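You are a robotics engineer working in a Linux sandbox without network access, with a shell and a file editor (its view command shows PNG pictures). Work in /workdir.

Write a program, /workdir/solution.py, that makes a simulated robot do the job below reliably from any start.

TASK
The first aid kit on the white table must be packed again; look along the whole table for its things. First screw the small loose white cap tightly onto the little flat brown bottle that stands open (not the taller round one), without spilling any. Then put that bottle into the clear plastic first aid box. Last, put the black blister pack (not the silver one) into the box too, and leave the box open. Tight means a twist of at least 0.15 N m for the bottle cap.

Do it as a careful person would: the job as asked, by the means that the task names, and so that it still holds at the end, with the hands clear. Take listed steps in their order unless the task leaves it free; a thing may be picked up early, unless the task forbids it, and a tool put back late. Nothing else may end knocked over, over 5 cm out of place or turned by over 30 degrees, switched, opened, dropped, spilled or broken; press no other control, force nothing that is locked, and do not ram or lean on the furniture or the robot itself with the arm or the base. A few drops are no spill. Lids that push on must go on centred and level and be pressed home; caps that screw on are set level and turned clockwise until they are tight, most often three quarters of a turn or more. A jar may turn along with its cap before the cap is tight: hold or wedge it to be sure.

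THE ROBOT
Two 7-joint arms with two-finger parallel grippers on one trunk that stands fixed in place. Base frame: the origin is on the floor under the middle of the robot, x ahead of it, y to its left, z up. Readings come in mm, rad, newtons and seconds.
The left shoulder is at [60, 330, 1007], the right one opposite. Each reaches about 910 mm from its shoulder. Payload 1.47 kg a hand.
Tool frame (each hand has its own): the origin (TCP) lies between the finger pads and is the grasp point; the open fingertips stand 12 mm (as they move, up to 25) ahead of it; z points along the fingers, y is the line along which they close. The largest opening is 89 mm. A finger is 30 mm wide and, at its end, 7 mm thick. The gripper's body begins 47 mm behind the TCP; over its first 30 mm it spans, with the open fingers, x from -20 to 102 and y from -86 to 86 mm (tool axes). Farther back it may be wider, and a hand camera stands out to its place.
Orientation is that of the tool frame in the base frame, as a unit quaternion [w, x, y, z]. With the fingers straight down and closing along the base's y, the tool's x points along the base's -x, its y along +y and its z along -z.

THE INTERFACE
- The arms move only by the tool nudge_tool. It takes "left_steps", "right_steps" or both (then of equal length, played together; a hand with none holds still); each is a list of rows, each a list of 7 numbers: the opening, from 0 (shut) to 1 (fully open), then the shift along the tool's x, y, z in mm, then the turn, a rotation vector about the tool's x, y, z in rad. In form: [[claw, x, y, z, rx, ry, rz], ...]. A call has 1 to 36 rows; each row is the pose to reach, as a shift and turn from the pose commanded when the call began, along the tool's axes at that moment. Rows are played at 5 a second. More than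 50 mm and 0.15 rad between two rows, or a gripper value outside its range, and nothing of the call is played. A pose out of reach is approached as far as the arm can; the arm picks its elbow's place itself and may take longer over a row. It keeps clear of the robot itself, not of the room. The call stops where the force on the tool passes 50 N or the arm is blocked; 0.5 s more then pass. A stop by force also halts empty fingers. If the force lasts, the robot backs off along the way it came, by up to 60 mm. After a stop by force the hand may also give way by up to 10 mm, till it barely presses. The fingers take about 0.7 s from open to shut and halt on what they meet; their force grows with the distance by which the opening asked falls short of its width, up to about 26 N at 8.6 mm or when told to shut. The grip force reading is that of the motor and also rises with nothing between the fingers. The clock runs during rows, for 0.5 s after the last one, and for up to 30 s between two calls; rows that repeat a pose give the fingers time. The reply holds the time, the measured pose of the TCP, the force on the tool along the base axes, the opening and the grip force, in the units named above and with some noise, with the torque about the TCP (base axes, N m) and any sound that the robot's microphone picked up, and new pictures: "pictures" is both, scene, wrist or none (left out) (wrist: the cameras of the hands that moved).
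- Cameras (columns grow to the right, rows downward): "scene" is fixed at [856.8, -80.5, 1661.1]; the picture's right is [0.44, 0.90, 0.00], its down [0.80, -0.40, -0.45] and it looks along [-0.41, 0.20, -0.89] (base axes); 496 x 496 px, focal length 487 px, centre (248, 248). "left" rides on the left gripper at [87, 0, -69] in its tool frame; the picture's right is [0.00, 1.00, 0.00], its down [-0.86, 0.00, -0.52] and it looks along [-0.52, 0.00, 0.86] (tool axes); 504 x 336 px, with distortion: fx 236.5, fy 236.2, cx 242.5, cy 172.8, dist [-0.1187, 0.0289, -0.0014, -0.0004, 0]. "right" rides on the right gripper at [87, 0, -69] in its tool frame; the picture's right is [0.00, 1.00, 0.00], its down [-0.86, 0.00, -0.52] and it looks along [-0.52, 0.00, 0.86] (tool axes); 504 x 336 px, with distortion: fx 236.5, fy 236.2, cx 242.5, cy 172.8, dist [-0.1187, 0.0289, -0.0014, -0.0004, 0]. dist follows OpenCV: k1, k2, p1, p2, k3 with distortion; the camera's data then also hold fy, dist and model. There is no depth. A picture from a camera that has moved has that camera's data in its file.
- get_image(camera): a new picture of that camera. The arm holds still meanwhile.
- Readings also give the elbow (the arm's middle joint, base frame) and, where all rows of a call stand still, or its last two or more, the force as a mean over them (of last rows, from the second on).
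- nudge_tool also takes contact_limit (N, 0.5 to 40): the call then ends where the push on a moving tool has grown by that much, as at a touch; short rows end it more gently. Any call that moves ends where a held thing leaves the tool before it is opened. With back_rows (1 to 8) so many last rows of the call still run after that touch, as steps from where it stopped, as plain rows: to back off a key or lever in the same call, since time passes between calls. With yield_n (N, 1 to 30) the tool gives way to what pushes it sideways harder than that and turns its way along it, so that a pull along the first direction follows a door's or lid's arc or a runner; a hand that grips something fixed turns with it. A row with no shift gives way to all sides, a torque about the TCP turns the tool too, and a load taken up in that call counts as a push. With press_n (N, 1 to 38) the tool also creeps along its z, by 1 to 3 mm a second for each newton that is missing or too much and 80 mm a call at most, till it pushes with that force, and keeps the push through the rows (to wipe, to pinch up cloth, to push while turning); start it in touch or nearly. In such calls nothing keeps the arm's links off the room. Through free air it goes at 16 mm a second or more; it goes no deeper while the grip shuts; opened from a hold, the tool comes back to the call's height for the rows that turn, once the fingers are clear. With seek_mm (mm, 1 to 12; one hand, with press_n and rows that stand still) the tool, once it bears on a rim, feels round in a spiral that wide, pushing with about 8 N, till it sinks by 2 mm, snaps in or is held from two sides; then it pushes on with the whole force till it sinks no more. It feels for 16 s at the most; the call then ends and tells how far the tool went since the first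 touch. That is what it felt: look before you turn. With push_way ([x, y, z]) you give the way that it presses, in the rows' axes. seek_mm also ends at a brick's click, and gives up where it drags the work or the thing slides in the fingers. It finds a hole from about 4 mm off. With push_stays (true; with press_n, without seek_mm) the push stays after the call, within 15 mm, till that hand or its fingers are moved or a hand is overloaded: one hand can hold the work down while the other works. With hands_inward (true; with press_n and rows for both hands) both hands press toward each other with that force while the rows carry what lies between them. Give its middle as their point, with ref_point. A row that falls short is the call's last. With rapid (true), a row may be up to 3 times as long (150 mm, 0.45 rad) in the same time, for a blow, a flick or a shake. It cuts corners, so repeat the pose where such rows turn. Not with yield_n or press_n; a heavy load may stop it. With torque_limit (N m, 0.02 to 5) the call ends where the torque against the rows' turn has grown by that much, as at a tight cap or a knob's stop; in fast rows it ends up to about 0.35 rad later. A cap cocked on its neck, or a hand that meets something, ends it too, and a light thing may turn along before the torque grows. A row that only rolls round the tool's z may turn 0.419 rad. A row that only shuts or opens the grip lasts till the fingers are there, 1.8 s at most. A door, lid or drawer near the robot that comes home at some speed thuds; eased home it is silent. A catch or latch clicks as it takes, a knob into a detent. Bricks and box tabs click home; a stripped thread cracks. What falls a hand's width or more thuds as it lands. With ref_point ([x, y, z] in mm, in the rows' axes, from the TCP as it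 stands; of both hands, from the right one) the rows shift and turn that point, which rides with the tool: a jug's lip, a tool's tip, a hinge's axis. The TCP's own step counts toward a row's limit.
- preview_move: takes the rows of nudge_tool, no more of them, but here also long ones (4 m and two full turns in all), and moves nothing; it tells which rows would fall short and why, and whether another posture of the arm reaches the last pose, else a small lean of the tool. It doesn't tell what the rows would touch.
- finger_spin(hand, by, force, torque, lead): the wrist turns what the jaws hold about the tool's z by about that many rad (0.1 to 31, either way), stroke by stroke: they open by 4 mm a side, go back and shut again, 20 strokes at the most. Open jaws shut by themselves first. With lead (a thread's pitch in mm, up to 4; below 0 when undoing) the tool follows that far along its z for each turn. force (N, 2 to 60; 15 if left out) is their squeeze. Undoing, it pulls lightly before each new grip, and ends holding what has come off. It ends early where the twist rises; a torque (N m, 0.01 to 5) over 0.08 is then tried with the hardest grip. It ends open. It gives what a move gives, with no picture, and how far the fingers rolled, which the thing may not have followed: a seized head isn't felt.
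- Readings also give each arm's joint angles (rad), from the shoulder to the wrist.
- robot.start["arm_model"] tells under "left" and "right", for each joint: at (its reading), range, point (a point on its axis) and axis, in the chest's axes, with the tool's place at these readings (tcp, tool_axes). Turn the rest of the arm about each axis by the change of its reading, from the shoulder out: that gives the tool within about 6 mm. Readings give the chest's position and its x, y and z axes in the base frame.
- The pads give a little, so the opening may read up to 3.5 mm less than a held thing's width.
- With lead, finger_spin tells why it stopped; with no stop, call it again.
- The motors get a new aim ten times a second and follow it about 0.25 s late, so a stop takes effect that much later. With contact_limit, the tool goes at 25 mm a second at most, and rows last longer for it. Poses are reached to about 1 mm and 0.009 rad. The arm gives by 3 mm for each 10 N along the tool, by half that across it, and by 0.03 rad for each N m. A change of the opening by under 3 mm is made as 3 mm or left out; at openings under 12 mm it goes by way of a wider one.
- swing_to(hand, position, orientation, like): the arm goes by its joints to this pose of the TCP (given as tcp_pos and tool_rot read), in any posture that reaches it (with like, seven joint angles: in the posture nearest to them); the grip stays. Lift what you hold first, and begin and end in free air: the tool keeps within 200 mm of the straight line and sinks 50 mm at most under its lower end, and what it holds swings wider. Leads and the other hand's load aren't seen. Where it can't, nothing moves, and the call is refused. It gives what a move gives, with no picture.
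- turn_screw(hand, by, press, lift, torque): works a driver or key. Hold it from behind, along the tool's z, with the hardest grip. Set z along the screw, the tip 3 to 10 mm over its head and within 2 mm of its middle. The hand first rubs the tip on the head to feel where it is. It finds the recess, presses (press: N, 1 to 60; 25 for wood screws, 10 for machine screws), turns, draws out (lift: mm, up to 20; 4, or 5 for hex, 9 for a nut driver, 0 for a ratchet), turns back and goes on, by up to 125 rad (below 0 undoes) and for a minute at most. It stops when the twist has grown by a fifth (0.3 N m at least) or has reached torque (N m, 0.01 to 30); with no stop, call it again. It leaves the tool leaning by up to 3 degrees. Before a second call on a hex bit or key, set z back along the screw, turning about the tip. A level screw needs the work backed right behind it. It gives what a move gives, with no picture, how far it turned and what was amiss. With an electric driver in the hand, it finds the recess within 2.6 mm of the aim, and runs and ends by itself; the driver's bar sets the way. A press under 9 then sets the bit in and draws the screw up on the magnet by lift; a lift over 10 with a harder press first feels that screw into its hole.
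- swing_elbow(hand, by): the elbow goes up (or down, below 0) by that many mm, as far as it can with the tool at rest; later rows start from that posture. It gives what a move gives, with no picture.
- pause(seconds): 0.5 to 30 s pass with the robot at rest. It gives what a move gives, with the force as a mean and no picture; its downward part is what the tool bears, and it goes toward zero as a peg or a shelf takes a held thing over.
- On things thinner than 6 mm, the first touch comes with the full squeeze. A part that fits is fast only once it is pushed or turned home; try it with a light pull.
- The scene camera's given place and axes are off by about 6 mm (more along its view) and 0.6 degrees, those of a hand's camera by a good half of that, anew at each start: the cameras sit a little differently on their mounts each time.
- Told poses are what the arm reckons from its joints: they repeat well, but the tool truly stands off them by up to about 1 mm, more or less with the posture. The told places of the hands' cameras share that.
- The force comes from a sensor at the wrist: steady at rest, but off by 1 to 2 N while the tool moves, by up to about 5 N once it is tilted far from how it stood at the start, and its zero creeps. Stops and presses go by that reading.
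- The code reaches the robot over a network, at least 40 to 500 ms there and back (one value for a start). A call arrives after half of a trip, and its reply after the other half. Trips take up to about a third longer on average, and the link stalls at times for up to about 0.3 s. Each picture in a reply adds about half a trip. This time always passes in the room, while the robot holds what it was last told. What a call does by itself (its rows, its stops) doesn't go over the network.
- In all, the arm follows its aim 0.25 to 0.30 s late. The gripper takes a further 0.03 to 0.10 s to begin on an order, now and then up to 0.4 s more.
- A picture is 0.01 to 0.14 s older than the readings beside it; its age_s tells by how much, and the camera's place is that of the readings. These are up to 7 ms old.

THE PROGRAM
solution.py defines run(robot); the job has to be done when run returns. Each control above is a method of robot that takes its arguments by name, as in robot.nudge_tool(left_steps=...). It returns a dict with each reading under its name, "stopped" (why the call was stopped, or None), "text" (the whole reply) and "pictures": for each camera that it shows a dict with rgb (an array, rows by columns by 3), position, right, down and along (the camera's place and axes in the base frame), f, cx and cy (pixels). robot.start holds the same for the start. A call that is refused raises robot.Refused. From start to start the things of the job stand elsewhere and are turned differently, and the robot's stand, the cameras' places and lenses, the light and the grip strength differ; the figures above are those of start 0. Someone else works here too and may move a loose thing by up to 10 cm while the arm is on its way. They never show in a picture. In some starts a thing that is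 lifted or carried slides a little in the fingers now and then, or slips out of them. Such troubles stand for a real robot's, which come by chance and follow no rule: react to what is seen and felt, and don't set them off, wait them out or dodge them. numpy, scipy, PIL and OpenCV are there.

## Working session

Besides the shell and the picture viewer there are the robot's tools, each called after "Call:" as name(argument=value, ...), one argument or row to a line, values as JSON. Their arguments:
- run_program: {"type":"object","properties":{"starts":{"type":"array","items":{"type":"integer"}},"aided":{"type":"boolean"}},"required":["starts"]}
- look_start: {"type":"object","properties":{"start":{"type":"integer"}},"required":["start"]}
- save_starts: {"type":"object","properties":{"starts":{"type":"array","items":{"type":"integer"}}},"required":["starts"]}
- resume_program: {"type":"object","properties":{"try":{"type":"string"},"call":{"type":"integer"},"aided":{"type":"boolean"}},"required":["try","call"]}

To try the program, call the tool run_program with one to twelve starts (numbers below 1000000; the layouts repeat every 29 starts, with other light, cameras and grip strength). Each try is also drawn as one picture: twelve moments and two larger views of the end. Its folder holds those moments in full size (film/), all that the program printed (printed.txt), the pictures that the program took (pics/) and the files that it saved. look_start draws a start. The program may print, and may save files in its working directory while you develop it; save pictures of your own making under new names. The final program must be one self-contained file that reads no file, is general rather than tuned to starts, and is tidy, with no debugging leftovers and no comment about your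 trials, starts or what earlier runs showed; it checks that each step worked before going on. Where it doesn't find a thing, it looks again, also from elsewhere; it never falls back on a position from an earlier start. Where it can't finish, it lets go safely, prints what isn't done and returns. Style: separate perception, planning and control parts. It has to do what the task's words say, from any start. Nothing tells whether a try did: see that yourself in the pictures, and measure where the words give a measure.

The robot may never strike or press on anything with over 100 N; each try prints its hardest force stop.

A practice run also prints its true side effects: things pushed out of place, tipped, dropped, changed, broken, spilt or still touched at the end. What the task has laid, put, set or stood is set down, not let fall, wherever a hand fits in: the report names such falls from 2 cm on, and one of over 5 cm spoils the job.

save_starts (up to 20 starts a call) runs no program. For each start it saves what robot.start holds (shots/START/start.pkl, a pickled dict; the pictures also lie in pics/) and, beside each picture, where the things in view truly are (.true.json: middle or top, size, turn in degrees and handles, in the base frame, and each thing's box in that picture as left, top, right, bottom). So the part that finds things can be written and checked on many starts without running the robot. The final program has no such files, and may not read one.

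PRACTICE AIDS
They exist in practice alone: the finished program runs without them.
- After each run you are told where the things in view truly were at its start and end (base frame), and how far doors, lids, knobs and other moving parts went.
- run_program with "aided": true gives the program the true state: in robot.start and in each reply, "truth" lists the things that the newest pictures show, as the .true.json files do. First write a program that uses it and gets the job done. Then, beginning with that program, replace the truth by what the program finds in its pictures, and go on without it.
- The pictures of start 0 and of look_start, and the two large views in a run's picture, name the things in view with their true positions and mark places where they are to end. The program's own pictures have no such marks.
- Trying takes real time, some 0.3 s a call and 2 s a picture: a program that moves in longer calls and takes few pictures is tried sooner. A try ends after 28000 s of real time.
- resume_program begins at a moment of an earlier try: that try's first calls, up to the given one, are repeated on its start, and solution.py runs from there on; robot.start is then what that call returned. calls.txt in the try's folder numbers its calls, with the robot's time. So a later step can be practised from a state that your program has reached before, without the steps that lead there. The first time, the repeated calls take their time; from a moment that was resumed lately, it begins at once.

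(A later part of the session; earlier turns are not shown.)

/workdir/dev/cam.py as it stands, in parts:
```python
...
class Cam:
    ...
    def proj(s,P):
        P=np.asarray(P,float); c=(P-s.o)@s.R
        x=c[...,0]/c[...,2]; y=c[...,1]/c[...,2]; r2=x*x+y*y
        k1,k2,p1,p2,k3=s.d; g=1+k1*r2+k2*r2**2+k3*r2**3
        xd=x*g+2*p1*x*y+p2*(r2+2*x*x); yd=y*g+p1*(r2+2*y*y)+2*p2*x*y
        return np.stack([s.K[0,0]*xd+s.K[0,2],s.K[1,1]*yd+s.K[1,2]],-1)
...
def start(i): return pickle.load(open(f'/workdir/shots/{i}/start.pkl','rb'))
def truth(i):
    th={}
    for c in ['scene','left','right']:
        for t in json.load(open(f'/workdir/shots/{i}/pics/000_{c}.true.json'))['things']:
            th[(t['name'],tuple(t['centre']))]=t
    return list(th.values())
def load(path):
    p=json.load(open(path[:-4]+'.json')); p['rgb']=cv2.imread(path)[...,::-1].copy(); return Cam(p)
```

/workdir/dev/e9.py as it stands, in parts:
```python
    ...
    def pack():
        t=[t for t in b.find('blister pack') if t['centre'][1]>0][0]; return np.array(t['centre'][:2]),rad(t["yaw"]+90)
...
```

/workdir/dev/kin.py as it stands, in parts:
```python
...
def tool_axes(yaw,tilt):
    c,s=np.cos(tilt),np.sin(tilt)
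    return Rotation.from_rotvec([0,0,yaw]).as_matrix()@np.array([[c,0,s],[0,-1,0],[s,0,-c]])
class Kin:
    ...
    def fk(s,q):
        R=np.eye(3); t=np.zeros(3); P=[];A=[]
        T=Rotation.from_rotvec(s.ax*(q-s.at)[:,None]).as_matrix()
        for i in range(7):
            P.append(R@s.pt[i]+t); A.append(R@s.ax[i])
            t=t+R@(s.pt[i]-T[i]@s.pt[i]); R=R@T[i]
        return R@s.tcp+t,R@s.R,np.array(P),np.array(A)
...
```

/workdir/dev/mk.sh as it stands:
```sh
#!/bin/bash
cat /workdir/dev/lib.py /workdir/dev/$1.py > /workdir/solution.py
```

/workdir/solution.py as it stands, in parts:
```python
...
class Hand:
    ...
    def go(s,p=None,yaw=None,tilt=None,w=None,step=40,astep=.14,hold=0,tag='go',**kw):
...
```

```bash
cd /workdir; cat > /tmp/m.py <<'E'
import pickle,sys,numpy as np
sys.path.insert(0,'dev')
from kin import *
from cam import start
from scipy.spatial.transform import Rotation as Ro
def qR(q): return Ro.from_quat([q[1],q[2],q[3],q[0]]).as_matrix()
def ang(R): return np.arctan2(R[0,1],-R[1,1]),np.arctan2(R[2,0],-R[2,2])
def sim(K,q,p1,R1,W,dq7):
    p0,R0,_,_=K.fk(q); y0,t0=ang(R0); y1,t1=ang(R1); dy=(y1-y0+np.pi)%(2*np.pi)-np.pi
    q=q.copy()
    for f in np.linspace(0,1,41)[1:]:
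        p=p0+f*(p1-p0); R=tool_axes(y0+f*dy,t0+f*(t1-t0))
        for it in range(2):
            x,Rr,P,A=K.fk(q); e=np.r_[p-x,300*Ro.from_matrix(R@Rr.T).as_rotvec()]
            J=np.r_[np.cross(A,x-P).T,300*A.T]*W
            q+=W*(J.T@np.linalg.solve(J@J.T+10*np.eye(6),e))
    return q
np.set_printoptions(precision=2,suppress=True,linewidth=200)
for run,st in (('013_start6',6),('017_start4',4),('018_start4',4),('008_start6',6)):
    log=pickle.load(open(f'runs/{run}/log.pkl','rb')); K=Kin(start(st),'left'); prev=None; n=0
    for tag,r in log:
        if 'left_joint angles' not in r: continue
        q=np.array(r['left_joint angles'])
        if prev is not None and tag!='swing_to' and abs(q-prev).max()>.35 and not r['stopped'] and n<7:
            s=sim(K,prev,np.array(r['left_tcp_pos']),qR(r['left_tool_rot']),np.ones(7),0); n+=1
            print(run[:3],prev,'->',q,'err',s-q,'ely %.0f %.0f'%(K.fk(q)[2][3][1],K.fk(s)[2][3][1]),r['left_elbow'][1])
        prev=q
print(K.lim.T); print(K.fk(np.zeros(7))[2],K.fk(np.zeros(7))[3],K.fk(np.zeros(7))[0])
E
python3 /tmp/m.py
```

```text
013 [ 0.2  -0.17 -0.02  2.29 -0.14  0.6   0.28] -> [ 0.21  0.38 -0.01  1.82 -0.16  0.52  0.32] err [ 0.    0.   -0.   -0.    0.01  0.   -0.  ] ely 298 298 298.0
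013 [ 0.21  0.38 -0.01  1.82 -0.16  0.52  0.32] -> [ 0.33  0.29 -0.18  1.87  0.06  0.98  1.33] err [ 0.  0. -0. -0. -0.  0.  0.] ely 295 295 295.1
013 [ 0.33  0.29 -0.18  1.87  0.06  0.98  1.33] -> [ 0.52  0.42 -0.38  1.93  0.22  0.83  2.79] err [ 0.01  0.   -0.   -0.   -0.   -0.    0.01] ely 266 265 265.0
013 [ 0.53  0.39 -0.4   1.92  0.2   0.87  2.81] -> [ 0.15  0.36  0.02  1.92 -0.01  0.87  0.18] err [ 0.   -0.   -0.   -0.    0.01 -0.   -0.  ] ely 306 306 306.2
013 [ 0.15  0.36  0.02  1.92 -0.01  0.87  0.18] -> [ 0.15  1.04  0.02  0.78 -0.01  1.31  0.16] err [ 0.    0.   -0.   -0.01 -0.    0.    0.  ] ely 286 286 286.0
017 [-0.07 -0.33  0.02  2.44  0.04  0.6  -0.08] -> [-0.51  0.07  0.46  2.49 -0.65  0.67  2.01] err [-0.02 -0.    0.02  0.   -0.    0.    0.  ] ely 343 343 341.9
017 [-0.48  0.08  0.44  2.48 -0.64  0.67  2.01] -> [-0.31 -0.02  0.23  2.73  0.56  0.09 -0.67] err [ 0.03 -0.   -0.03  0.   -0.    0.    0.  ] ely 332 333 332.0
017 [-0.31 -0.02  0.23  2.73  0.56  0.09 -0.67] -> [-0.56  0.25  0.58  2.63  1.11 -0.12 -1.2 ] err [-0.   -0.   -0.    0.   -0.02  0.    0.02] ely 367 367 366.9
017 [-0.59  0.26  0.6   2.63  1.1  -0.12 -1.21] -> [-0.23 -0.03  0.14  2.73  0.5   0.11 -0.64] err [-0.05 -0.    0.05 -0.    0.01  0.   -0.01] ely 333 332 332.8
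017 [-0.23 -0.03  0.14  2.73  0.5   0.11 -0.64] -> [-0.63  0.17  0.74  2.44 -0.98  0.91  2.38] err [ 0.05 -0.01 -0.05  0.    0.01 -0.01 -0.01] ely 353 349 352.0
017 [-1.56  0.29  1.27  2.61 -2.41  0.25  2.13] -> [-2.63  0.14  2.29  2.62 -2.17 -0.02  1.97] err [ 0.02  0.01 -0.02  0.01  0.05  0.01 -0.06] ely 367 369 367.0
017 [-2.63  0.14  2.29  2.62 -2.17 -0.02  1.97] -> [-2.33 -0.28  2.58  2.4  -0.92  0.96  2.48] err [-0.11  0.02  0.11 -0.   -0.03  0.03  0.01] ely 259 269 259.9
018 [ 0.11 -0.05 -0.15  2.   -0.01  1.19 -0.04] -> [ 0.02  0.06 -0.18  2.49  0.01  0.59  1.37] err [ 0. -0. -0.  0. -0. -0.  0.] ely 338 338 337.9
018 [ 0.04  0.06 -0.2   2.48  0.02  0.6   1.37] -> [ 0.12  0.08 -0.27  2.47  0.05  0.59  2.91] err [-0.   -0.    0.    0.   -0.01 -0.    0.01] ely 335 335 335.1
018 [ 0.14  0.07 -0.29  2.47  0.04  0.59  2.92] -> [ 0.13  0.08 -0.23  2.47 -0.43  0.61  1.8 ] err [ 0. -0. -0.  0. -0. -0.  0.] ely 332 332 332.1
018 [ 0.21  0.1  -0.22  2.44 -0.68  0.7   2.08] -> [ 0.15  0.36 -0.3   2.04  0.03  1.19  2.94] err [-0.01 -0.    0.01  0.   -0.   -0.   -0.  ] ely 322 323 322.2
018 [ 0.17  0.51 -0.32  1.85  0.04  1.41  2.92] -> [ 0.33  0.15 -0.25  2.41 -0.82  0.82  2.28] err [-0.01 -0.    0.01  0.01 -0.01 -0.01  0.01] ely 312 313 312.1
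008 [ 0.2  -0.17 -0.02  2.29 -0.14  0.6   0.28] -> [ 0.18 -0.29 -0.1   2.25 -0.03  1.18  0.1 ] err [ 0.01  0.   -0.   -0.   -0.01  0.    0.01] ely 342 342 342.0
008 [ 0.18 -0.29 -0.1   2.24 -0.03  1.18  0.1 ] -> [ 0.45  0.44  0.07  1.69 -0.04  1.01  2.63] err [ 0.  0. -0. -0. -0. -0.  0.] ely 252 252 251.9
008 [ 0.45  0.44  0.07  1.69 -0.04  1.01  2.63] -> [-0.5   0.71  1.12  2.16  1.24 -0.12  1.09] err [-0.01  0.01  0.01  0.02 -0.1  -0.    0.1 ] ely 390 392 389.0
[[-3.05 -2.02 -3.05 -0.05 -3.05 -1.66 -3.05]
 [ 3.05  2.06  3.05  3.16  3.05  3.11  3.05]]
[[  59.7   330.2  1006.8 ]
 [  59.7   330.2  1006.8 ]
 [  59.64  330.2  1299.85]
 [ 112.15  330.14 1299.76]
 [  34.6   330.19 1642.24]
 [  34.6   330.19 1642.24]
 [ -41.45  330.23 1739.19]] [[ 0.  0. -1.]
 [ 0.  1.  0.]
 [ 0. -0. -1.]
 [ 0.  1. -0.]
 [ 0.  0. -1.]
 [ 0.  1.  0.]
 [ 0.  0. -1.]] [ -41.54  330.3  1888.99]
```

```bash
cd /workdir; cat > /tmp/m.py <<'E'
import sys,glob; sys.path.insert(0,'dev')
from cam import *
def grid(im,u0,v0,res,step=20):
    for k in range(int(np.ceil(u0/step))*step,int(u0+im.shape[1]*res),step):
        x=int((k-u0)/res); im[:,x]=im[:,x]*.6+np.array([0,80,100]); cv2.putText(im,str(k),(x+1,12),0,.35,(255,255,0),1)
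    for k in range(int(np.ceil(v0/step))*step,int(v0+im.shape[0]*res),step):
        y=int((k-v0)/res); im[y]=im[y]*.6+np.array([0,80,100]); cv2.putText(im,str(k),(0,y-1),0,.35,(255,255,0),1)
    return im
ims=[]
for f,z in (('runs/013_start6/pics/007_left.png',736),('runs/013_start6/pics/007_left.png',806)):
    c=load(f); U,V=np.meshgrid(np.arange(-140,140,.4),np.arange(-100,100,.4))
    uv=c.proj(np.stack([736+V,211+U,0*U+z],-1)).astype(np.float32)
    im=cv2.remap(c.rgb[...,::-1],uv[...,0],uv[...,1],cv2.INTER_CUBIC); im=np.clip((im/255.)**.7*330,0,255).astype(np.uint8)
    ims.append(grid(im,-140,-100,.4))
top=np.hstack(ims)
fs=sorted(glob.glob('runs/00[4-8]_*/pics/*_[lr]*.png')); print(len(fs),[f[5:8]+f.split('/')[-1][:5] for f in fs])
cv2.imwrite('v/a.png',top)
E
python3 /tmp/m.py
```

```text
38 ['004000_l', '004000_r', '004008_r', '004011_r', '005000_l', '005000_r', '005008_r', '005012_r', '006000_l', '006000_r', '006011_r', '006035_r', '007000_l', '007000_r', '007005_l', '007009_r', '007011_r', '007014_r', '007016_r', '007023_r', '007028_l', '007030_l', '007040_r', '007043_r', '007044_l', '008000_l', '008000_r', '008002_l', '008005_r', '008008_r', '008011_r', '008013_r', '008020_r', '008026_l', '008028_l', '008037_r', '008040_r', '008041_l']
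```

View /workdir/v/a.png

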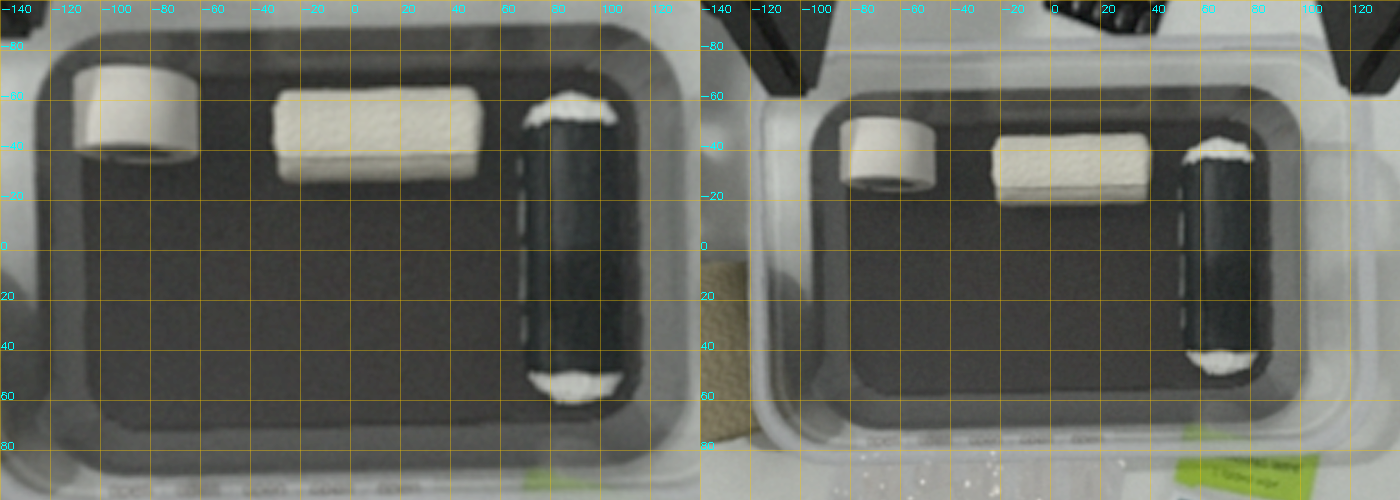

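```bash
mkdir -p /workdir/dev/src && cd /workdir/dev/src && cat > a_head.py <<'E'
"""Pack the first aid kit: cap the flat brown bottle, then put it and the black blister pack into the box.

Parts: geometry, perception (pictures to places), planning (places to poses), control (poses to robot calls)
and the job, which strings them together and checks every step. Units: mm, rad, N; base frame.
"""
from dataclasses import dataclass, field, replace
from itertools import product
from typing import NamedTuple

import cv2
import numpy as np
from scipy import ndimage, optimize
from scipy.spatial import cKDTree
from scipy.spatial.transform import Rotation

rad = np.radians

# The workplace.
TABLE_Z = 730.0
CLEAR_Z = TABLE_Z + 125          # fingertips at this height pass over the box and the bottle
SWING_Z = TABLE_Z + 250          # joint-space swings begin and end at this height
FREE_Y = 505.0                   # a wall stands beside the table's left end; the room is free up to here

# The things of the job.
BOTTLE_HALF = (26.0, 14.0)
BOTTLE_SHOULDER = 68.0
BOTTLE_HEIGHT = 87.0
NECK_RADIUS = 8.5
CAP_RADIUS = 11.5
CAP_HEIGHT = 14.0
CAP_SEAT_DEPTH = 8.0             # how far the cap sinks over the neck before its thread bears
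THREAD_PITCH = 3.0
PACK_HALF = (32.0, 29.5)
PACK_HEIGHT = 4.0
LID_HALF = (85.0, 124.0)         # the box stands in its upturned black lid
LID_HEIGHT = 11.0
FLOOR_HALF = (69.0, 109.0)
FLOOR_HEIGHT = 5.5
MOUTH_HALF = (75.0, 114.0)
RIM_HALF = (81.0, 120.0)
RIM_HEIGHT = 77.0

FULL_OPENING = 88.8
FINGER_HALF = 15.0
UP = np.array([0.0, 0.0, 1.0])


# ======================================================================================================
# Geometry
# ======================================================================================================

def wrap(angle, period=2 * np.pi):
    return (angle + period / 2) % period - period / 2


def heading(yaw):
    return np.array([np.cos(yaw), np.sin(yaw)])


def turned(points, yaw):
    """Plane points turned about the origin."""
    c, s = np.cos(yaw), np.sin(yaw)
    return np.asarray(points, float) @ np.array([[c, s], [-s, c]])


def at_height(points, z):
    """Plane points as space points."""
    points = np.asarray(points, float)
    return np.concatenate([points, np.full(points.shape[:-1] + (1,), float(z))], axis=-1)


def distance(a, b):
    return float(np.linalg.norm(np.subtract(a, b)))


def ring(radius, count=24):
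    return radius * heading(np.arange(count) * 2 * np.pi / count).T


def outline(half, step=8.0):
    """Points round a rectangle with these half sides."""
    corners = np.array([(1, 1), (-1, 1), (-1, -1), (1, -1), (1, 1)]) * half
    return np.vstack([np.linspace(a, b, int(distance(a, b) / step) + 1, endpoint=False)
                      for a, b in zip(corners, corners[1:])])


class Place(NamedTuple):
    """Where a thing stands: its middle, the heading of its first axis and the height of its foot."""
    xy: np.ndarray
    yaw: float = 0.0
    z: float = TABLE_Z

    def points(self, local, height=0.0):
        return at_height(self.xy + turned(local, self.yaw), self.z + height)

    def local(self, xy):
        return turned(np.asarray(xy)[..., :2] - self.xy, -self.yaw)


class Pose(NamedTuple):
    """A tool pose. yaw is the heading of the camera's side; tilt leans the fingers from straight down that way."""
    position: np.ndarray
    yaw: float
    tilt: float = 0.0

    @property
    def axes(self):
        c, s, cy, sy = np.cos(self.tilt), np.sin(self.tilt), np.cos(self.yaw), np.sin(self.yaw)
        return np.array([[cy * c, sy, cy * s], [sy * c, -cy, sy * s], [s, 0.0, -c]])

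    def point(self, local):
        return self.position + np.asarray(local, float) @ self.axes.T

    def shifted(self, shift):
        return self._replace(position=self.position + shift)

    def raised(self, height):
        return self.shifted(height * UP)

    def with_point_at(self, local, point):
        """The same attitude, moved so that a point of the tool lies at a given place."""
        return self.shifted(point - self.point(local))

    def towards(self, other, step, turn):
        """Evenly spaced poses on the straight way to another pose, the last being that pose."""
        angle = np.hypot(other.yaw - self.yaw, other.tilt - self.tilt)
        count = int(max(1, np.ceil(distance(self.position, other.position) / step), np.ceil(angle / turn)))
        return [Pose(*(a + (b - a) * k / count for a, b in zip(self, other))) for k in range(1, count + 1)]


def fingertip(opening):
    """How far the fingertips stand ahead of the TCP: they swing forward on their links as they close."""
    return np.sqrt(55.0 ** 2 - (opening / 2 - 8.9) ** 2) - 30.0


E
cat > c_planning.py <<'E'
# ======================================================================================================
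# Planning
# ======================================================================================================

def hand_blocks(opening):
    """The gripper as blocks in the tool frame, mirrored in y: lower corners and upper corners."""
    gap, tip = opening / 2, fingertip(opening)
    blocks = np.array([
        [-16, gap, tip - 12, 16, gap + 8, tip],                     # fingertip
        [-16, gap, -45, 16, gap + 16, tip - 10],                    # finger
        [-12, gap, -60, 12, gap + 27, tip - 42],                    # links, widening towards the knuckle
        [-9, gap, -70, 9, gap + 40, tip - 52],
        [-9, gap, -90, 9, 0.74 * gap + 56, tip - 61],
        [-29, 0, -100, 29, 54, -45],                                # body
        [-40, 0, -160, 40, 54, -100],
        [-48, 0, -280, 48, 52, -160],                               # wrist
        [-58, 0, -121, 0, 19, -81],                                 # block on the back
        [30, 0, -130, 90, 12, -90],                                 # camera and its bracket
        [76, 0, -100, 114, 20, -66]], float)
    return blocks[:, :3], blocks[:, 3:]


def hand_corners(opening):
    low, high = hand_blocks(opening)
    return np.array([(x, side * b[1], z) for a, b in zip(low, high)
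                     for x, side, z in product((a[0], b[0]), (-1, 1), (a[2], b[2]))])


def clearance(pose, opening, cloud, most=30.0):
    """The distance between the gripper and a cloud of obstacle points, capped at `most`."""
    local = (cloud - pose.position) @ pose.axes
    local[:, 1] = np.abs(local[:, 1])
    low, high = hand_blocks(opening)
    local = local[np.all((local > low.min(0) - most) & (local < high.max(0) + most), axis=1)][:, None]
    gaps = np.maximum(np.maximum(low - local, local - high), 0)
    return float(np.sqrt((gaps ** 2).sum(axis=2).min(initial=most ** 2)))


def column(place, local, top, bottom=0.0):
    return np.vstack([place.points(local, h) for h in np.linspace(bottom, top, int((top - bottom) / 14) + 2)])


def solid(kind, place):
    """A thing's surface as obstacle points."""
    if kind == "bottle":
        return np.vstack([column(place, outline(BOTTLE_HALF), BOTTLE_SHOULDER),
                          column(place, ring(CAP_RADIUS, 10), BOTTLE_HEIGHT + 4, BOTTLE_SHOULDER)])
    if kind == "cap":
        return column(place, ring(CAP_RADIUS, 10), CAP_HEIGHT)
    if kind == "pack":
        return place.points(outline(PACK_HALF), PACK_HEIGHT)
    walls = [place.points(outline(half), height) for half, height in
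             zip(np.linspace(FLOOR_HALF, MOUTH_HALF, 5), np.linspace(FLOOR_HEIGHT, RIM_HEIGHT, 5))]
    return np.vstack(walls + [column(place, outline(RIM_HALF), RIM_HEIGHT, RIM_HEIGHT - 8),
                              place.points(outline(LID_HALF), LID_HEIGHT)])


@dataclass
class World:
    """What is known of the table."""
    places: dict = field(default_factory=dict)
    seen_at: list = field(default_factory=list)                                # spots known to be table
    clutter: np.ndarray = field(default_factory=lambda: np.zeros((0, 2)))      # spots where other things lie
    contents: np.ndarray = field(default_factory=lambda: np.zeros((0, 2)))     # taken spots of the box's floor

    def note(self, kind, place):
        self.places[kind] = place
        self.seen_at += list(place.points(outline(LID_HALF, 300))[:, :2]) if kind == "box" else [place.xy]

    def obstacles(self, *ignored):
        clouds = [solid(kind, place) for kind, place in self.places.items() if kind not in ignored]
        return np.vstack(clouds + [column(Place(np.zeros(2)), self.contents, FLOOR_HEIGHT + 36, FLOOR_HEIGHT + 8)])

    def clutter_cloud(self):
        return column(Place(np.zeros(2)), self.clutter, 42.0, 14.0)

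    def footprints(self, *ignored):
        """A search tree over everything that takes up room on the table."""
        return cKDTree(np.vstack([self.obstacles(*ignored)[:, :2], self.clutter]))

    def is_table(self, xy):
        hull = cv2.convexHull(np.array(self.seen_at, np.float32))
        return cv2.pointPolygonTest(hull, (float(xy[0]), float(xy[1])), True) > -45

    def in_box(self, xy):
        return bool(np.all(np.abs(self.places["box"].local(xy)) < MOUTH_HALF))

    def side_limit(self):
        """How far left the arm may go: the wall is some way beyond anything that lies on the table."""
        return max(FREE_Y, max(xy[1] for xy in self.seen_at) + 80) if self.seen_at else FREE_Y


class Arm:
    """An arm's kinematics, and the postures that the robot's own controller will pass through."""
    LINK_RADII = np.array([0, 0, 75, 100, 70, 70, 55])

    def __init__(self, start, side):
        model, chest, frame = start["arm_model"][side], start["chest position"], np.array(start["chest axes"])
        self.side, self.sign = side, (1 if side == "left" else -1)
        self.zero, self.limits = np.array(model["at"]), np.array(model["range"])
        self.pivots = np.array(model["point"]) @ frame + chest
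        self.spins = np.array(model["axis"]) @ frame
        self.spins /= np.linalg.norm(self.spins, axis=1, keepdims=True)
        self.tcp, self.tool = np.array(model["tcp"]) @ frame + chest, (np.array(model["tool_axes"]) @ frame).T
        self.base = self.pivots[0, :2]

    def azimuth(self, xy):
        return float(np.arctan2(*(xy[:2] - self.base)[::-1]))

    def forward(self, joints):
        """The TCP, the tool's axes, and each joint's pivot and axis."""
        rotation, shift, pivots, spins = np.eye(3), np.zeros(3), [], []
        for pivot, spin, angle in zip(self.pivots, self.spins, joints - self.zero):
            pivots.append(rotation @ pivot + shift)
            spins.append(rotation @ spin)
            rotation = rotation @ cv2.Rodrigues(spin * angle)[0]
            shift = pivots[-1] - rotation @ pivot
        return rotation @ self.tcp + shift, rotation @ self.tool, np.array(pivots), np.array(spins)

    def solve(self, joints, pose, free=(0, 1, 2, 3, 4, 5, 6), rounds=6):
        """The least joint motion that brings the tool to a pose; None if it does not get there."""
        joints, free = np.array(joints, float), list(free)
        for _ in range(rounds):
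            tcp, axes, pivots, spins = self.forward(joints)
            error = np.r_[pose.position - tcp, 300 * cv2.Rodrigues(pose.axes @ axes.T)[0].ravel()]
            if np.linalg.norm(error) < 1.0:
                return joints
            jacobian = np.r_[np.cross(spins, tcp - pivots).T, 300 * spins.T][:, free]
            change = jacobian.T @ np.linalg.solve(jacobian @ jacobian.T + 30 * np.eye(6), error)
            joints[free] += change * min(1.0, 0.3 / np.abs(change).max())
        return None

    def posture(self, pose):
        """The plain elbow-up posture for a pose."""
        azimuth = self.azimuth(pose.position)
        seed = [-self.sign * azimuth, 0.3, 0, 1.8, 0, 1.0, self.sign * (pose.yaw - azimuth)]
        return self.solve(seed, pose, free=(0, 1, 3, 4, 5, 6), rounds=40)

    def at_ease(self, joints, side_limit):
        """Away from the joints' stops, from a straight elbow or wrist (where the elbow swings out) and the wall."""
        if joints is None or np.any(joints < self.limits[:, 0] + 0.12) or np.any(joints > self.limits[:, 1] - 0.12):
            return False
        reach_left = (self.forward(joints)[2][:, 1] + self.LINK_RADII).max()
        return joints[3] > 0.66 and joints[5] > 0.27 and reach_left < side_limit

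    def follow(self, joints, route, side_limit):
        """The posture after going through a route's poses in straight lines; None if it is awkward anywhere."""
        for start, end in zip(route, route[1:]):
            for pose in start.towards(end, 40, 0.2):
                joints = self.solve(joints, pose)
                if not self.at_ease(joints, side_limit):
                    return None
        return joints

    def entry(self, pose):
        """The pose high up and well within reach from which the hand comes down to a pose."""
        out = pose.position[:2] - self.base
        xy = self.base + out * np.clip(np.linalg.norm(out), 440, 580) / np.linalg.norm(out)
        return pose._replace(position=np.array([xy[0], min(xy[1], FREE_Y - 200), SWING_Z]))

    def can_do(self, route, side_limit, opening=FULL_OPENING):
        """Whether the arm can swing to a route's entry and then follow the route."""
        route = [self.entry(route[0])] + route
        corners = hand_corners(opening)
        if any(pose.point(corners)[:, 1].max() > side_limit for pose in route):
            return False
        joints = self.posture(route[0])
        return self.at_ease(joints, side_limit) and self.follow(joints, route, side_limit) is not None


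class Grip(NamedTuple):
    """A way of taking a thing from above."""
    kind: str
    opening: float          # on the way down
    width: float            # on the thing
    tip_height: float       # of the fingers' lowest corner over the thing's foot
    top: float              # of the thing
    tilts: tuple            # degrees, the best first
    sides: int              # directions from which the thing can be taken; 0 for any
    by_corner: bool = False

    def pose(self, place, yaw, tilt):
        corner = -FINGER_HALF * np.sign(tilt) if self.by_corner else 0.0
        height = self.tip_height + (0.0 if self.by_corner else FINGER_HALF * abs(np.sin(tilt)))
        return Pose(np.zeros(3), yaw, tilt).with_point_at(
            (corner, 0, fingertip(self.width)), at_height(place.xy, place.z + height))

    def yaws(self, place):
        count = self.sides or 24
        return place.yaw + np.arange(count) * 2 * np.pi / count


NECK_GRIP = Grip("bottle", 48, 2 * NECK_RADIUS, BOTTLE_HEIGHT - 14, BOTTLE_HEIGHT, (0, 12, 22, 32), 0)
BODY_GRIP = Grip("bottle", 56, 2 * BOTTLE_HALF[1], 42, BOTTLE_HEIGHT + 4, (0, 12, 22, 30), 2)
CAP_GRIP = Grip("cap", 48, 2 * CAP_RADIUS, 2, CAP_HEIGHT, (0, 12, 22), 0)
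# Upright fingertips ride up over the pack's domes; the corners of leaning pads reach down to its card.
PACK_GRIP = Grip("pack", 78, 2 * np.mean(PACK_HALF), 0, PACK_HEIGHT, (33, 27, 40, -30), 4, by_corner=True)

PERIOD = {"bottle": np.pi, "pack": np.pi / 2, "box": np.pi, "cap": 1e-6}     # turns after which a thing looks alike


def over(pose, opening, height=CLEAR_Z):
    """The pose straight above, with the hand's lowest point at a given height."""
    return pose.raised(height - pose.point(hand_corners(opening))[:, 2].min())


class Plan(NamedTuple):
    """How a hand takes a thing and where it goes with it."""
    side: str
    grip: Grip
    place: Place            # of the thing
    grasp: Pose
    lift: float = 0.0
    onward: tuple = ()      # poses after the lift; at the last one the thing stands at its goal
    goal: Place = None

    def approach(self):
        """The poses from which the hand looks on its way in: well clear, and just short of the thing."""
        return [over(self.grasp, self.grip.opening),
                over(self.grasp, self.grip.opening, self.place.z + self.grip.top + 9)]

    def route(self):
        route = [self.approach()[0], self.grasp, self.grasp.raised(self.lift), *self.onward]
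        return route + [over(route[-1], self.grip.opening)] if self.goal else route

    def adjusted(self, place):
        """The same plan for a slightly different place of the thing."""
        turn = wrap(place.yaw - self.place.yaw, PERIOD[self.grip.kind])
        xy = place.xy + turned(self.grasp.position[:2] - self.place.xy, turn)
        grasp = Pose(np.r_[xy, self.grasp.position[2]], self.grasp.yaw + turn, self.grasp.tilt)
        return self._replace(place=self.place._replace(xy=place.xy, yaw=self.place.yaw + turn), grasp=grasp)


class HoldPlan(Plan):
    """The left hand's hold on the bottle: from the side and leaning, to leave the neck free for the right hand."""

    @classmethod
    def at(cls, place):
        position = at_height(place.xy + 25 * heading(place.yaw), place.z + 51)
        return cls("left", BODY_GRIP, place, Pose(position, place.yaw, rad(-45)))

    def approach(self):
        return [self.grasp.shifted(-back * self.grasp.axes[:, 2]) for back in (110, 50)]


HOLD_YAW = rad(120)
STROKE = (HOLD_YAW - rad(140), HOLD_YAW - rad(220))      # the right hand's yaws that keep it clear of the left


def cap_pose(xy, height, yaw=STROKE[0]):
    """The right hand's pose with the foot of the held cap at a height over the table."""
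    return CAP_GRIP.pose(Place(xy, z=TABLE_Z + height), yaw, 0.0)


class Planner:
    """Chooses grasps, places and routes that the arms can follow without touching anything."""

    def __init__(self, arms, world):
        self.arms, self.world = arms, world

    def _first_doable(self, rated):
        """The cheapest of (cost, plan) pairs that its arm can carry out."""
        for _, plan in sorted(rated, key=lambda pair: pair[0])[:400]:
            if self.arms[plan.side].can_do(plan.route(), self.world.side_limit(), plan.grip.opening):
                return plan
        return None

    def _grasps(self, grip, sides, tilts=None, also=np.zeros((0, 3))):
        """(cost, plan) for each way of taking a thing that touches nothing else."""
        place, rated = self.world.places[grip.kind], []
        obstacles, clutter = np.vstack([self.world.obstacles(grip.kind), also]), self.world.clutter_cloud()
        for side, (rank, tilt), yaw in product(sides, enumerate(tilts or grip.tilts), grip.yaws(place)):
            arm = self.arms[side]
            azimuth, reach = arm.azimuth(place.xy), distance(place.xy, arm.base)
            twist = wrap(yaw - azimuth)
            grasp = grip.pose(place, azimuth + twist, rad(tilt))
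            room = clearance(grasp, grip.opening, obstacles)
            if room > 5 and reach - 300 * np.sin(rad(tilt)) * np.cos(twist) < 740:
                cost = (8 * rank + 3 * abs(twist) + reach / 20 - min(room, 20)
                        - clearance(grasp, grip.opening, clutter, 10))
                rated.append((cost, Plan(side, grip, place, grasp)))
        return rated

    def _free_spots(self, near, room, *ignored):
        """Spots of bare table with this much room round them, the nearest first."""
        spots = np.array(list(product(np.arange(-300, 301, 15), repeat=2))) + near
        spots = spots[self.world.footprints(*ignored).query(spots)[0] > room]
        return sorted((spot for spot in spots if self.world.is_table(spot)), key=lambda spot: distance(spot, near))

    def is_station(self, place):
        """Whether both hands can work on the bottle at this place."""
        hold, limit = HoldPlan.at(place), self.world.side_limit()
        others = np.vstack([self.world.obstacles("bottle"), self.world.clutter_cloud()])
        strokes = [cap_pose(place.xy, BOTTLE_HEIGHT + 40)] + [cap_pose(place.xy, 76, yaw) for yaw in STROKE]
        return (abs(place.yaw - HOLD_YAW) < rad(8) and clearance(hold.grasp, hold.grip.opening, others) > 10
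                and self.arms["left"].can_do(hold.route(), limit) and self.arms["right"].can_do(strokes, limit))

    def station(self):
        """A place for the bottle where it can be held and capped, with room to pick up the cap."""
        between_hands = (self.arms["left"].base + self.arms["right"].base) / 2 + (510, -20)
        for spot in self._free_spots(between_hands, 55, "bottle")[:200]:
            place = Place(spot, HOLD_YAW)
            cap = self.world.places["cap"].xy
            beside_hold = min(distance(spot + k * heading(HOLD_YAW), cap) for k in (0, 70, 140))
            if beside_hold > 105 and self.is_station(place):
                return place
        return None

    def _low_way(self, kind, goal, room):
        """Corners of the shortest way over bare table to a goal (none if it is straight); None without a way."""
        start, taken = self.world.places[kind].xy, self.world.footprints(kind)
        room = min(room, taken.query(start)[0] - 2)

        def free(a, b):
            return taken.query(np.linspace(a, b, 40))[0].min() >= room

        if free(start, goal):
            return []
        corners = [spot for spot in self._free_spots((start + goal) / 2, room, kind)
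                   if free(start, spot) and free(spot, goal)]
        return [min(corners, key=lambda spot: distance(start, spot) + distance(spot, goal))] if corners else None

    def shift(self, grip, goal):
        """Move a thing across the table: just over it where the way is free, else over what lies between."""
        corners, lift, rated = self._low_way(grip.kind, goal.xy, 40), 5.0, []
        if corners is None:
            corners, lift = [], RIM_HEIGHT + 12
        obstacles = self.world.obstacles(grip.kind)
        for cost, plan in self._grasps(grip, self.arms):
            least = wrap(goal.yaw - plan.place.yaw, PERIOD[grip.kind])
            for turn in (least, least - np.copysign(PERIOD[grip.kind], least)):
                release = grip.pose(goal, plan.grasp.yaw + turn, plan.grasp.tilt)
                way = [grip.pose(Place(xy), plan.grasp.yaw + turn / 2, plan.grasp.tilt) for xy in corners] + [release]
                room = min(clearance(pose, grip.opening, obstacles) for pose in way)
                if room > 5:
                    onward = (*(pose.raised(lift) for pose in way), release)
                    rated.append((cost + 4 * abs(turn) - min(room, 15), plan._replace(lift=lift, onward=onward, goal=goal)))
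        return self._first_doable(rated)

    def nearer_spot(self, kind, side):
        """A roomy spot where a thing is within easy reach of a hand."""
        base = self.arms[side].base
        out = self.world.places[kind].xy - base
        spots = self._free_spots(base + out * min(1, 560 / np.linalg.norm(out)), 90, kind)
        spots = [spot for spot in spots if distance(spot, self.world.places[kind].xy) > 30]
        return Place(spots[0], self.world.places[kind].yaw) if spots else None

    def fetch_cap(self, hold):
        """The right hand takes the cap, upright, and brings it over the held bottle."""
        holder = hold.grasp.point(np.vstack([hand_corners(hold.grip.width), at_height(ring(45), -70)]))
        above = cap_pose(hold.place.xy, BOTTLE_HEIGHT + 35)
        lift = BOTTLE_HEIGHT + 35
        return self._first_doable([(cost + 6 * abs(plan.grasp.yaw - above.yaw), plan._replace(lift=lift, onward=(above,)))
                                   for cost, plan in self._grasps(CAP_GRIP, ["right"], (0,), holder)])

    def _berths(self, grip, half, tilts):
        """(cost, goal, pose) for each place on the box's floor where a thing and the hand fit, the best first."""
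        box, obstacles = self.world.places["box"], self.world.obstacles(grip.kind)
        taken, rated = cKDTree(obstacles[obstacles[:, 2] < box.z + RIM_HEIGHT - 10, :2]), []
        footprint = np.array(list(product(*(np.linspace(-h, h, 9) for h in half))))
        grid = product(*(np.arange(-h + 20, h - 19, 5) for h in FLOOR_HALF))
        for local, yaw in product(grid, wrap(box.yaw, np.pi) + np.array([0, np.pi / 2, -np.pi / 2])):
            goal = Place(box.points(local)[:2], yaw, box.z + FLOOR_HEIGHT)
            fit = taken.query(goal.points(footprint)[:, :2])[0].min()
            for rank, tilt in enumerate(tilts if fit > 5 else ()):
                release = grip.pose(goal, yaw, rad(tilt))
                room = min(fit, clearance(release, grip.width + 10, obstacles, 15))
                if room > 3:
                    # The bottle goes towards an end of the box, to leave the middle for the pack.
                    aside = abs(local[1]) / 3 if grip.kind == "bottle" else 0.0
                    rated.append((rank + 2 * abs(yaw) - 3 * min(room, 7) - room / 2 - aside, goal, release))
        return sorted(rated, key=lambda berth: berth[0])

    def stow(self, grip):
        """The left hand takes a thing, carries it over the rim and stands it on a free part of the box's floor."""
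        half, tilts = (BOTTLE_HALF, grip.tilts) if grip.kind == "bottle" else ((max(PACK_HALF),) * 2, (30, 20, 10, 0))
        arm, limit = self.arms["left"], self.world.side_limit()
        lift = 12 + (RIM_HEIGHT if grip.kind == "bottle" else FLOOR_HEIGHT + BODY_GRIP.top + 12)
        grasps, tried = self._grasps(grip, ["left"]), 0
        for _, goal, release in self._berths(grip, half, tilts)[:300]:
            if not arm.can_do([over(release, grip.opening), release], limit, grip.opening):
                continue
            rated = []
            for cost, plan in grasps:
                above = release.raised(lift - FLOOR_HEIGHT)
                if grip.by_corner:      # The pack may lean, so the hand stands up before it turns.
                    upright = grip.pose(plan.place, plan.grasp.yaw, 0.0).raised(lift)
                    inboard = upright.shifted([0, min(0, FREE_Y - 150 - upright.position[1]), 0])
                    way = (inboard, inboard._replace(yaw=release.yaw), above)
                elif np.isclose(plan.grasp.tilt, release.tilt):
                    way = (above,)
                else:
                    continue
                rated.append((cost + 2 * abs(plan.grasp.yaw - release.yaw),
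                              plan._replace(lift=lift, onward=(*way, release), goal=goal)))
            plan, tried = self._first_doable(rated), tried + 1
            if plan or tried > 12:
                return plan
        return None


E
cat > d_control.py <<'E'
# ======================================================================================================
# Control
# ======================================================================================================

class Setback(Exception):
    """A step did not work, and is to be tried again from a fresh look."""


class Link:
    """The robot's controls, with the newest readings."""

    def __init__(self, robot):
        self.robot, self.readings = robot, dict(robot.start)

    def call(self, control, **arguments):
        try:
            reply = getattr(self.robot, control)(**arguments)
        except self.robot.Refused as refusal:
            raise Setback(f"{control} was refused: {refusal}") from refusal
        self.readings.update(reply)
        return reply


class Hand:
    """Moves and feels with one hand."""
    MOST_ROWS = 36

    def __init__(self, link, arm):
        self.link, self.arm, self.side = link, arm, arm.side
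        self.opening = FULL_OPENING                 # as asked for
        self.yaw = np.pi                            # tells which whole turn the wrist is in
        self.way_out = []                           # poses that lead back to free air

    def _read(self, name):
        return np.array(self.link.readings[f"{self.side}_{name}"])

    @property
    def axes(self):
        return Rotation.from_quat(np.roll(self._read("tool_rot"), -1)).as_matrix()

    @property
    def pose(self):
        axes = self.axes
        yaw = self.yaw + wrap(np.arctan2(axes[0, 1], -axes[1, 1]) - self.yaw)
        return Pose(self._read("tcp_pos"), yaw, np.arctan2(axes[2, 0], -axes[2, 2]))

    @property
    def width(self):
        return float(self._read("gripper_width"))

    @property
    def twist(self):
        """The torque against a clockwise turn about the vertical."""
        return float(self._read("torque")[2])

    def holds(self, width, tolerance=4.0):
        return abs(self.width - width) < tolerance and self._read("gripper_force") > 6

    def _play(self, poses, **options):
        """Go through poses as rows; tells why the robot stopped early, if it did."""
        for first in range(0, len(poses), self.MOST_ROWS):
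            here, axes, part = self.pose, self.axes, poses[first:first + self.MOST_ROWS]
            rows = [[self.opening / FULL_OPENING, *(pose.position - here.position) @ axes,
                     *Rotation.from_matrix(axes.T @ pose.axes).as_rotvec()] for pose in part]
            reply = self.link.call("nudge_tool", pictures="none", **options,
                                   **{f"{self.side}_steps": np.array(rows).tolist()})
            self.yaw = (here.yaw + part[-1].yaw) / 2
            if reply["stopped"]:
                return reply["stopped"]
        return None

    def try_move(self, target, step=45.0, turn=0.13, **options):
        poses = self.pose.towards(target, step, turn) + [target]
        while len(poses) > 20 and abs(poses[-1].yaw - self.pose.yaw) > 2.4:      # a row turns by under half a turn
            stop, poses = self._play(poses[:16], **options), poses[16:]
            if stop:
                return stop
        return self._play(poses, **options)

    def move(self, target, **options):
        stop = self.try_move(target, **options)
        if stop or distance(self.pose.position, target.position) > 8:
            raise Setback(f"the {self.side} hand did not get through: {stop or 'out of reach'}")

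    def feel_down(self, depth, force=3.0):
        """Sink slowly until the hand or what it holds touches; tells whether it did."""
        return self.try_move(self.pose.raised(-depth), step=1.0, contact_limit=force) is not None

    def set_fingers(self, opening, pose=None):
        self.opening = float(np.clip(opening, 0, FULL_OPENING))
        pose = pose or self.pose
        return self._play([pose] * 4)

    def seek(self, radius):
        """Press lightly and feel round until what is held sinks into place."""
        self._play([self.pose] * 3, press_n=6, seek_mm=radius)

    def swing(self, pose):
        joints = self.arm.posture(pose)
        if joints is None:
            raise Setback(f"the {self.side} arm has no posture for a pose")
        orientation = np.roll(Rotation.from_matrix(pose.axes).as_quat(), 1)
        reply = self.link.call("swing_to", hand=self.side, position=pose.position.tolist(),
                               orientation=orientation.tolist(), like=joints.tolist())
        self.yaw = pose.yaw
        if reply["stopped"]:
            raise Setback(f"the {self.side} arm's swing was stopped: {reply['stopped']}")

    def withdraw(self):
        """Go back up to free air."""
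        if self.pose.position[2] < SWING_Z - 30:
            if not self.way_out and over(self.pose, self.width).position[2] > self.pose.position[2] + 5:
                self.way_out = [over(self.pose, self.width)]
            while self.way_out:
                self.move(self.way_out.pop(0))
            self.move(self.arm.entry(self.pose))
        self.way_out = []

    def travel(self, pose, opening=None):
        """Go to a pose by way of free air, arriving in the plain posture."""
        self.withdraw()
        self.swing(self.arm.entry(pose))
        self.opening = self.opening if opening is None else opening
        self.move(pose)

    def park(self):
        rest = Pose(np.array([430.0, self.arm.base[1] - 10 * self.arm.sign, SWING_Z + 40]), 0.0, 0.0)
        if distance(self.pose.position, rest.position) > 10:
            self.withdraw()
            self.swing(rest)

    def pinch(self, grasp, grip):
        """Take a thin thing by its edges, with both fingertips pressed on the table so that they cannot ride over it."""
        self.move(over(grasp, self.opening, TABLE_Z + 6), step=5, contact_limit=5)
        if not self.feel_down(12, force=2.5):
            raise Setback("the fingertips found no table")
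        table = self.pose.point(hand_corners(self.width))[:, 2].min()
        for opening, press in ((grip.width + 9, 0.5), (grip.width + 9, 2.5), (grip.width - 7, 2.5)):
            pose = over(grasp, max(opening, grip.width), table - press)
            for _ in range(3):          # Rubbing on the table can be taken for a lost hold, which ends the call.
                if self.set_fingers(opening, pose) is None:
                    break
        self.try_move(over(grasp, self.width, table + 0.5))

    def set_down(self, release, grip):
        """Lower what is held until it bears, and let go."""
        if self.pose.position[2] < release.position[2] + 12 or not self.try_move(release.raised(10), step=5, contact_limit=5):
            if not self.feel_down(self.pose.position[2] - release.position[2] + 8):
                raise Setback(f"the {grip.kind} found nothing to stand on")
        self.set_fingers(self.width + 10, self.pose.raised(0.5))


E
cat > e_task.py <<'E'
# ======================================================================================================
# The job
# ======================================================================================================

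NAMES = {"bottle": "flat brown bottle", "cap": "white cap", "pack": "black blister pack", "box": "first aid box"}
TIGHT_TWIST = 0.15
AIMED_TWIST = 0.23


class Job:
    def __init__(self, robot):
        self.link = Link(robot)
        arms = {side: Arm(robot.start, side) for side in ("left", "right")}
        self.hands = {side: Hand(self.link, arm) for side, arm in arms.items()}
        self.left, self.right = self.hands["left"], self.hands["right"]
        self.world = World()
        self.planner = Planner(arms, self.world)
        self.eyes = Eyes(self.link)
        self.carried = {}           # side: the grip in which that hand has something off the table

    # ---- looking ----

    def look_from(self, hand, xy, height=1000.0):
        pose = Pose(at_height(xy, height), 0.0, rad(25))
        hand.withdraw()
        hand.swing(pose)
        if hand.opening < FULL_OPENING:
            hand.set_fingers(FULL_OPENING)
        return self.eyes.view(hand)

    def survey(self, *kinds):
        """Find things anywhere on the table, looking from more places until all are found."""
        views, wanted = [self.eyes.scene_view()], list(kinds)
        stops = ([("left", (560, 250)), ("right", (560, -200)), ("left", (700, 200)), ("right", (700, -160))],
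                 [("left", (470, 290)), ("right", (470, -130)), ("right", (560, -420), 1100), ("right", (690, -420), 1100)])
        for round_ in stops:
            for side, *where in round_:
                views.append(self.look_from(self.hands[side], *where))
            for kind in list(wanted):
                place = self.eyes.find(kind, views, self.world)
                if place:
                    self.world.note(kind, place)
                    wanted.remove(kind)
            if not wanted:
                break
        for hand in self.hands.values():
            hand.park()
        if wanted:
            raise Setback("the " + " and the ".join(NAMES[kind] for kind in wanted) + " could not be found")
        return views

    def look_again(self, hand, kind, radius=130.0):
        """Find a thing near its last known place in a new picture of a hand's camera."""
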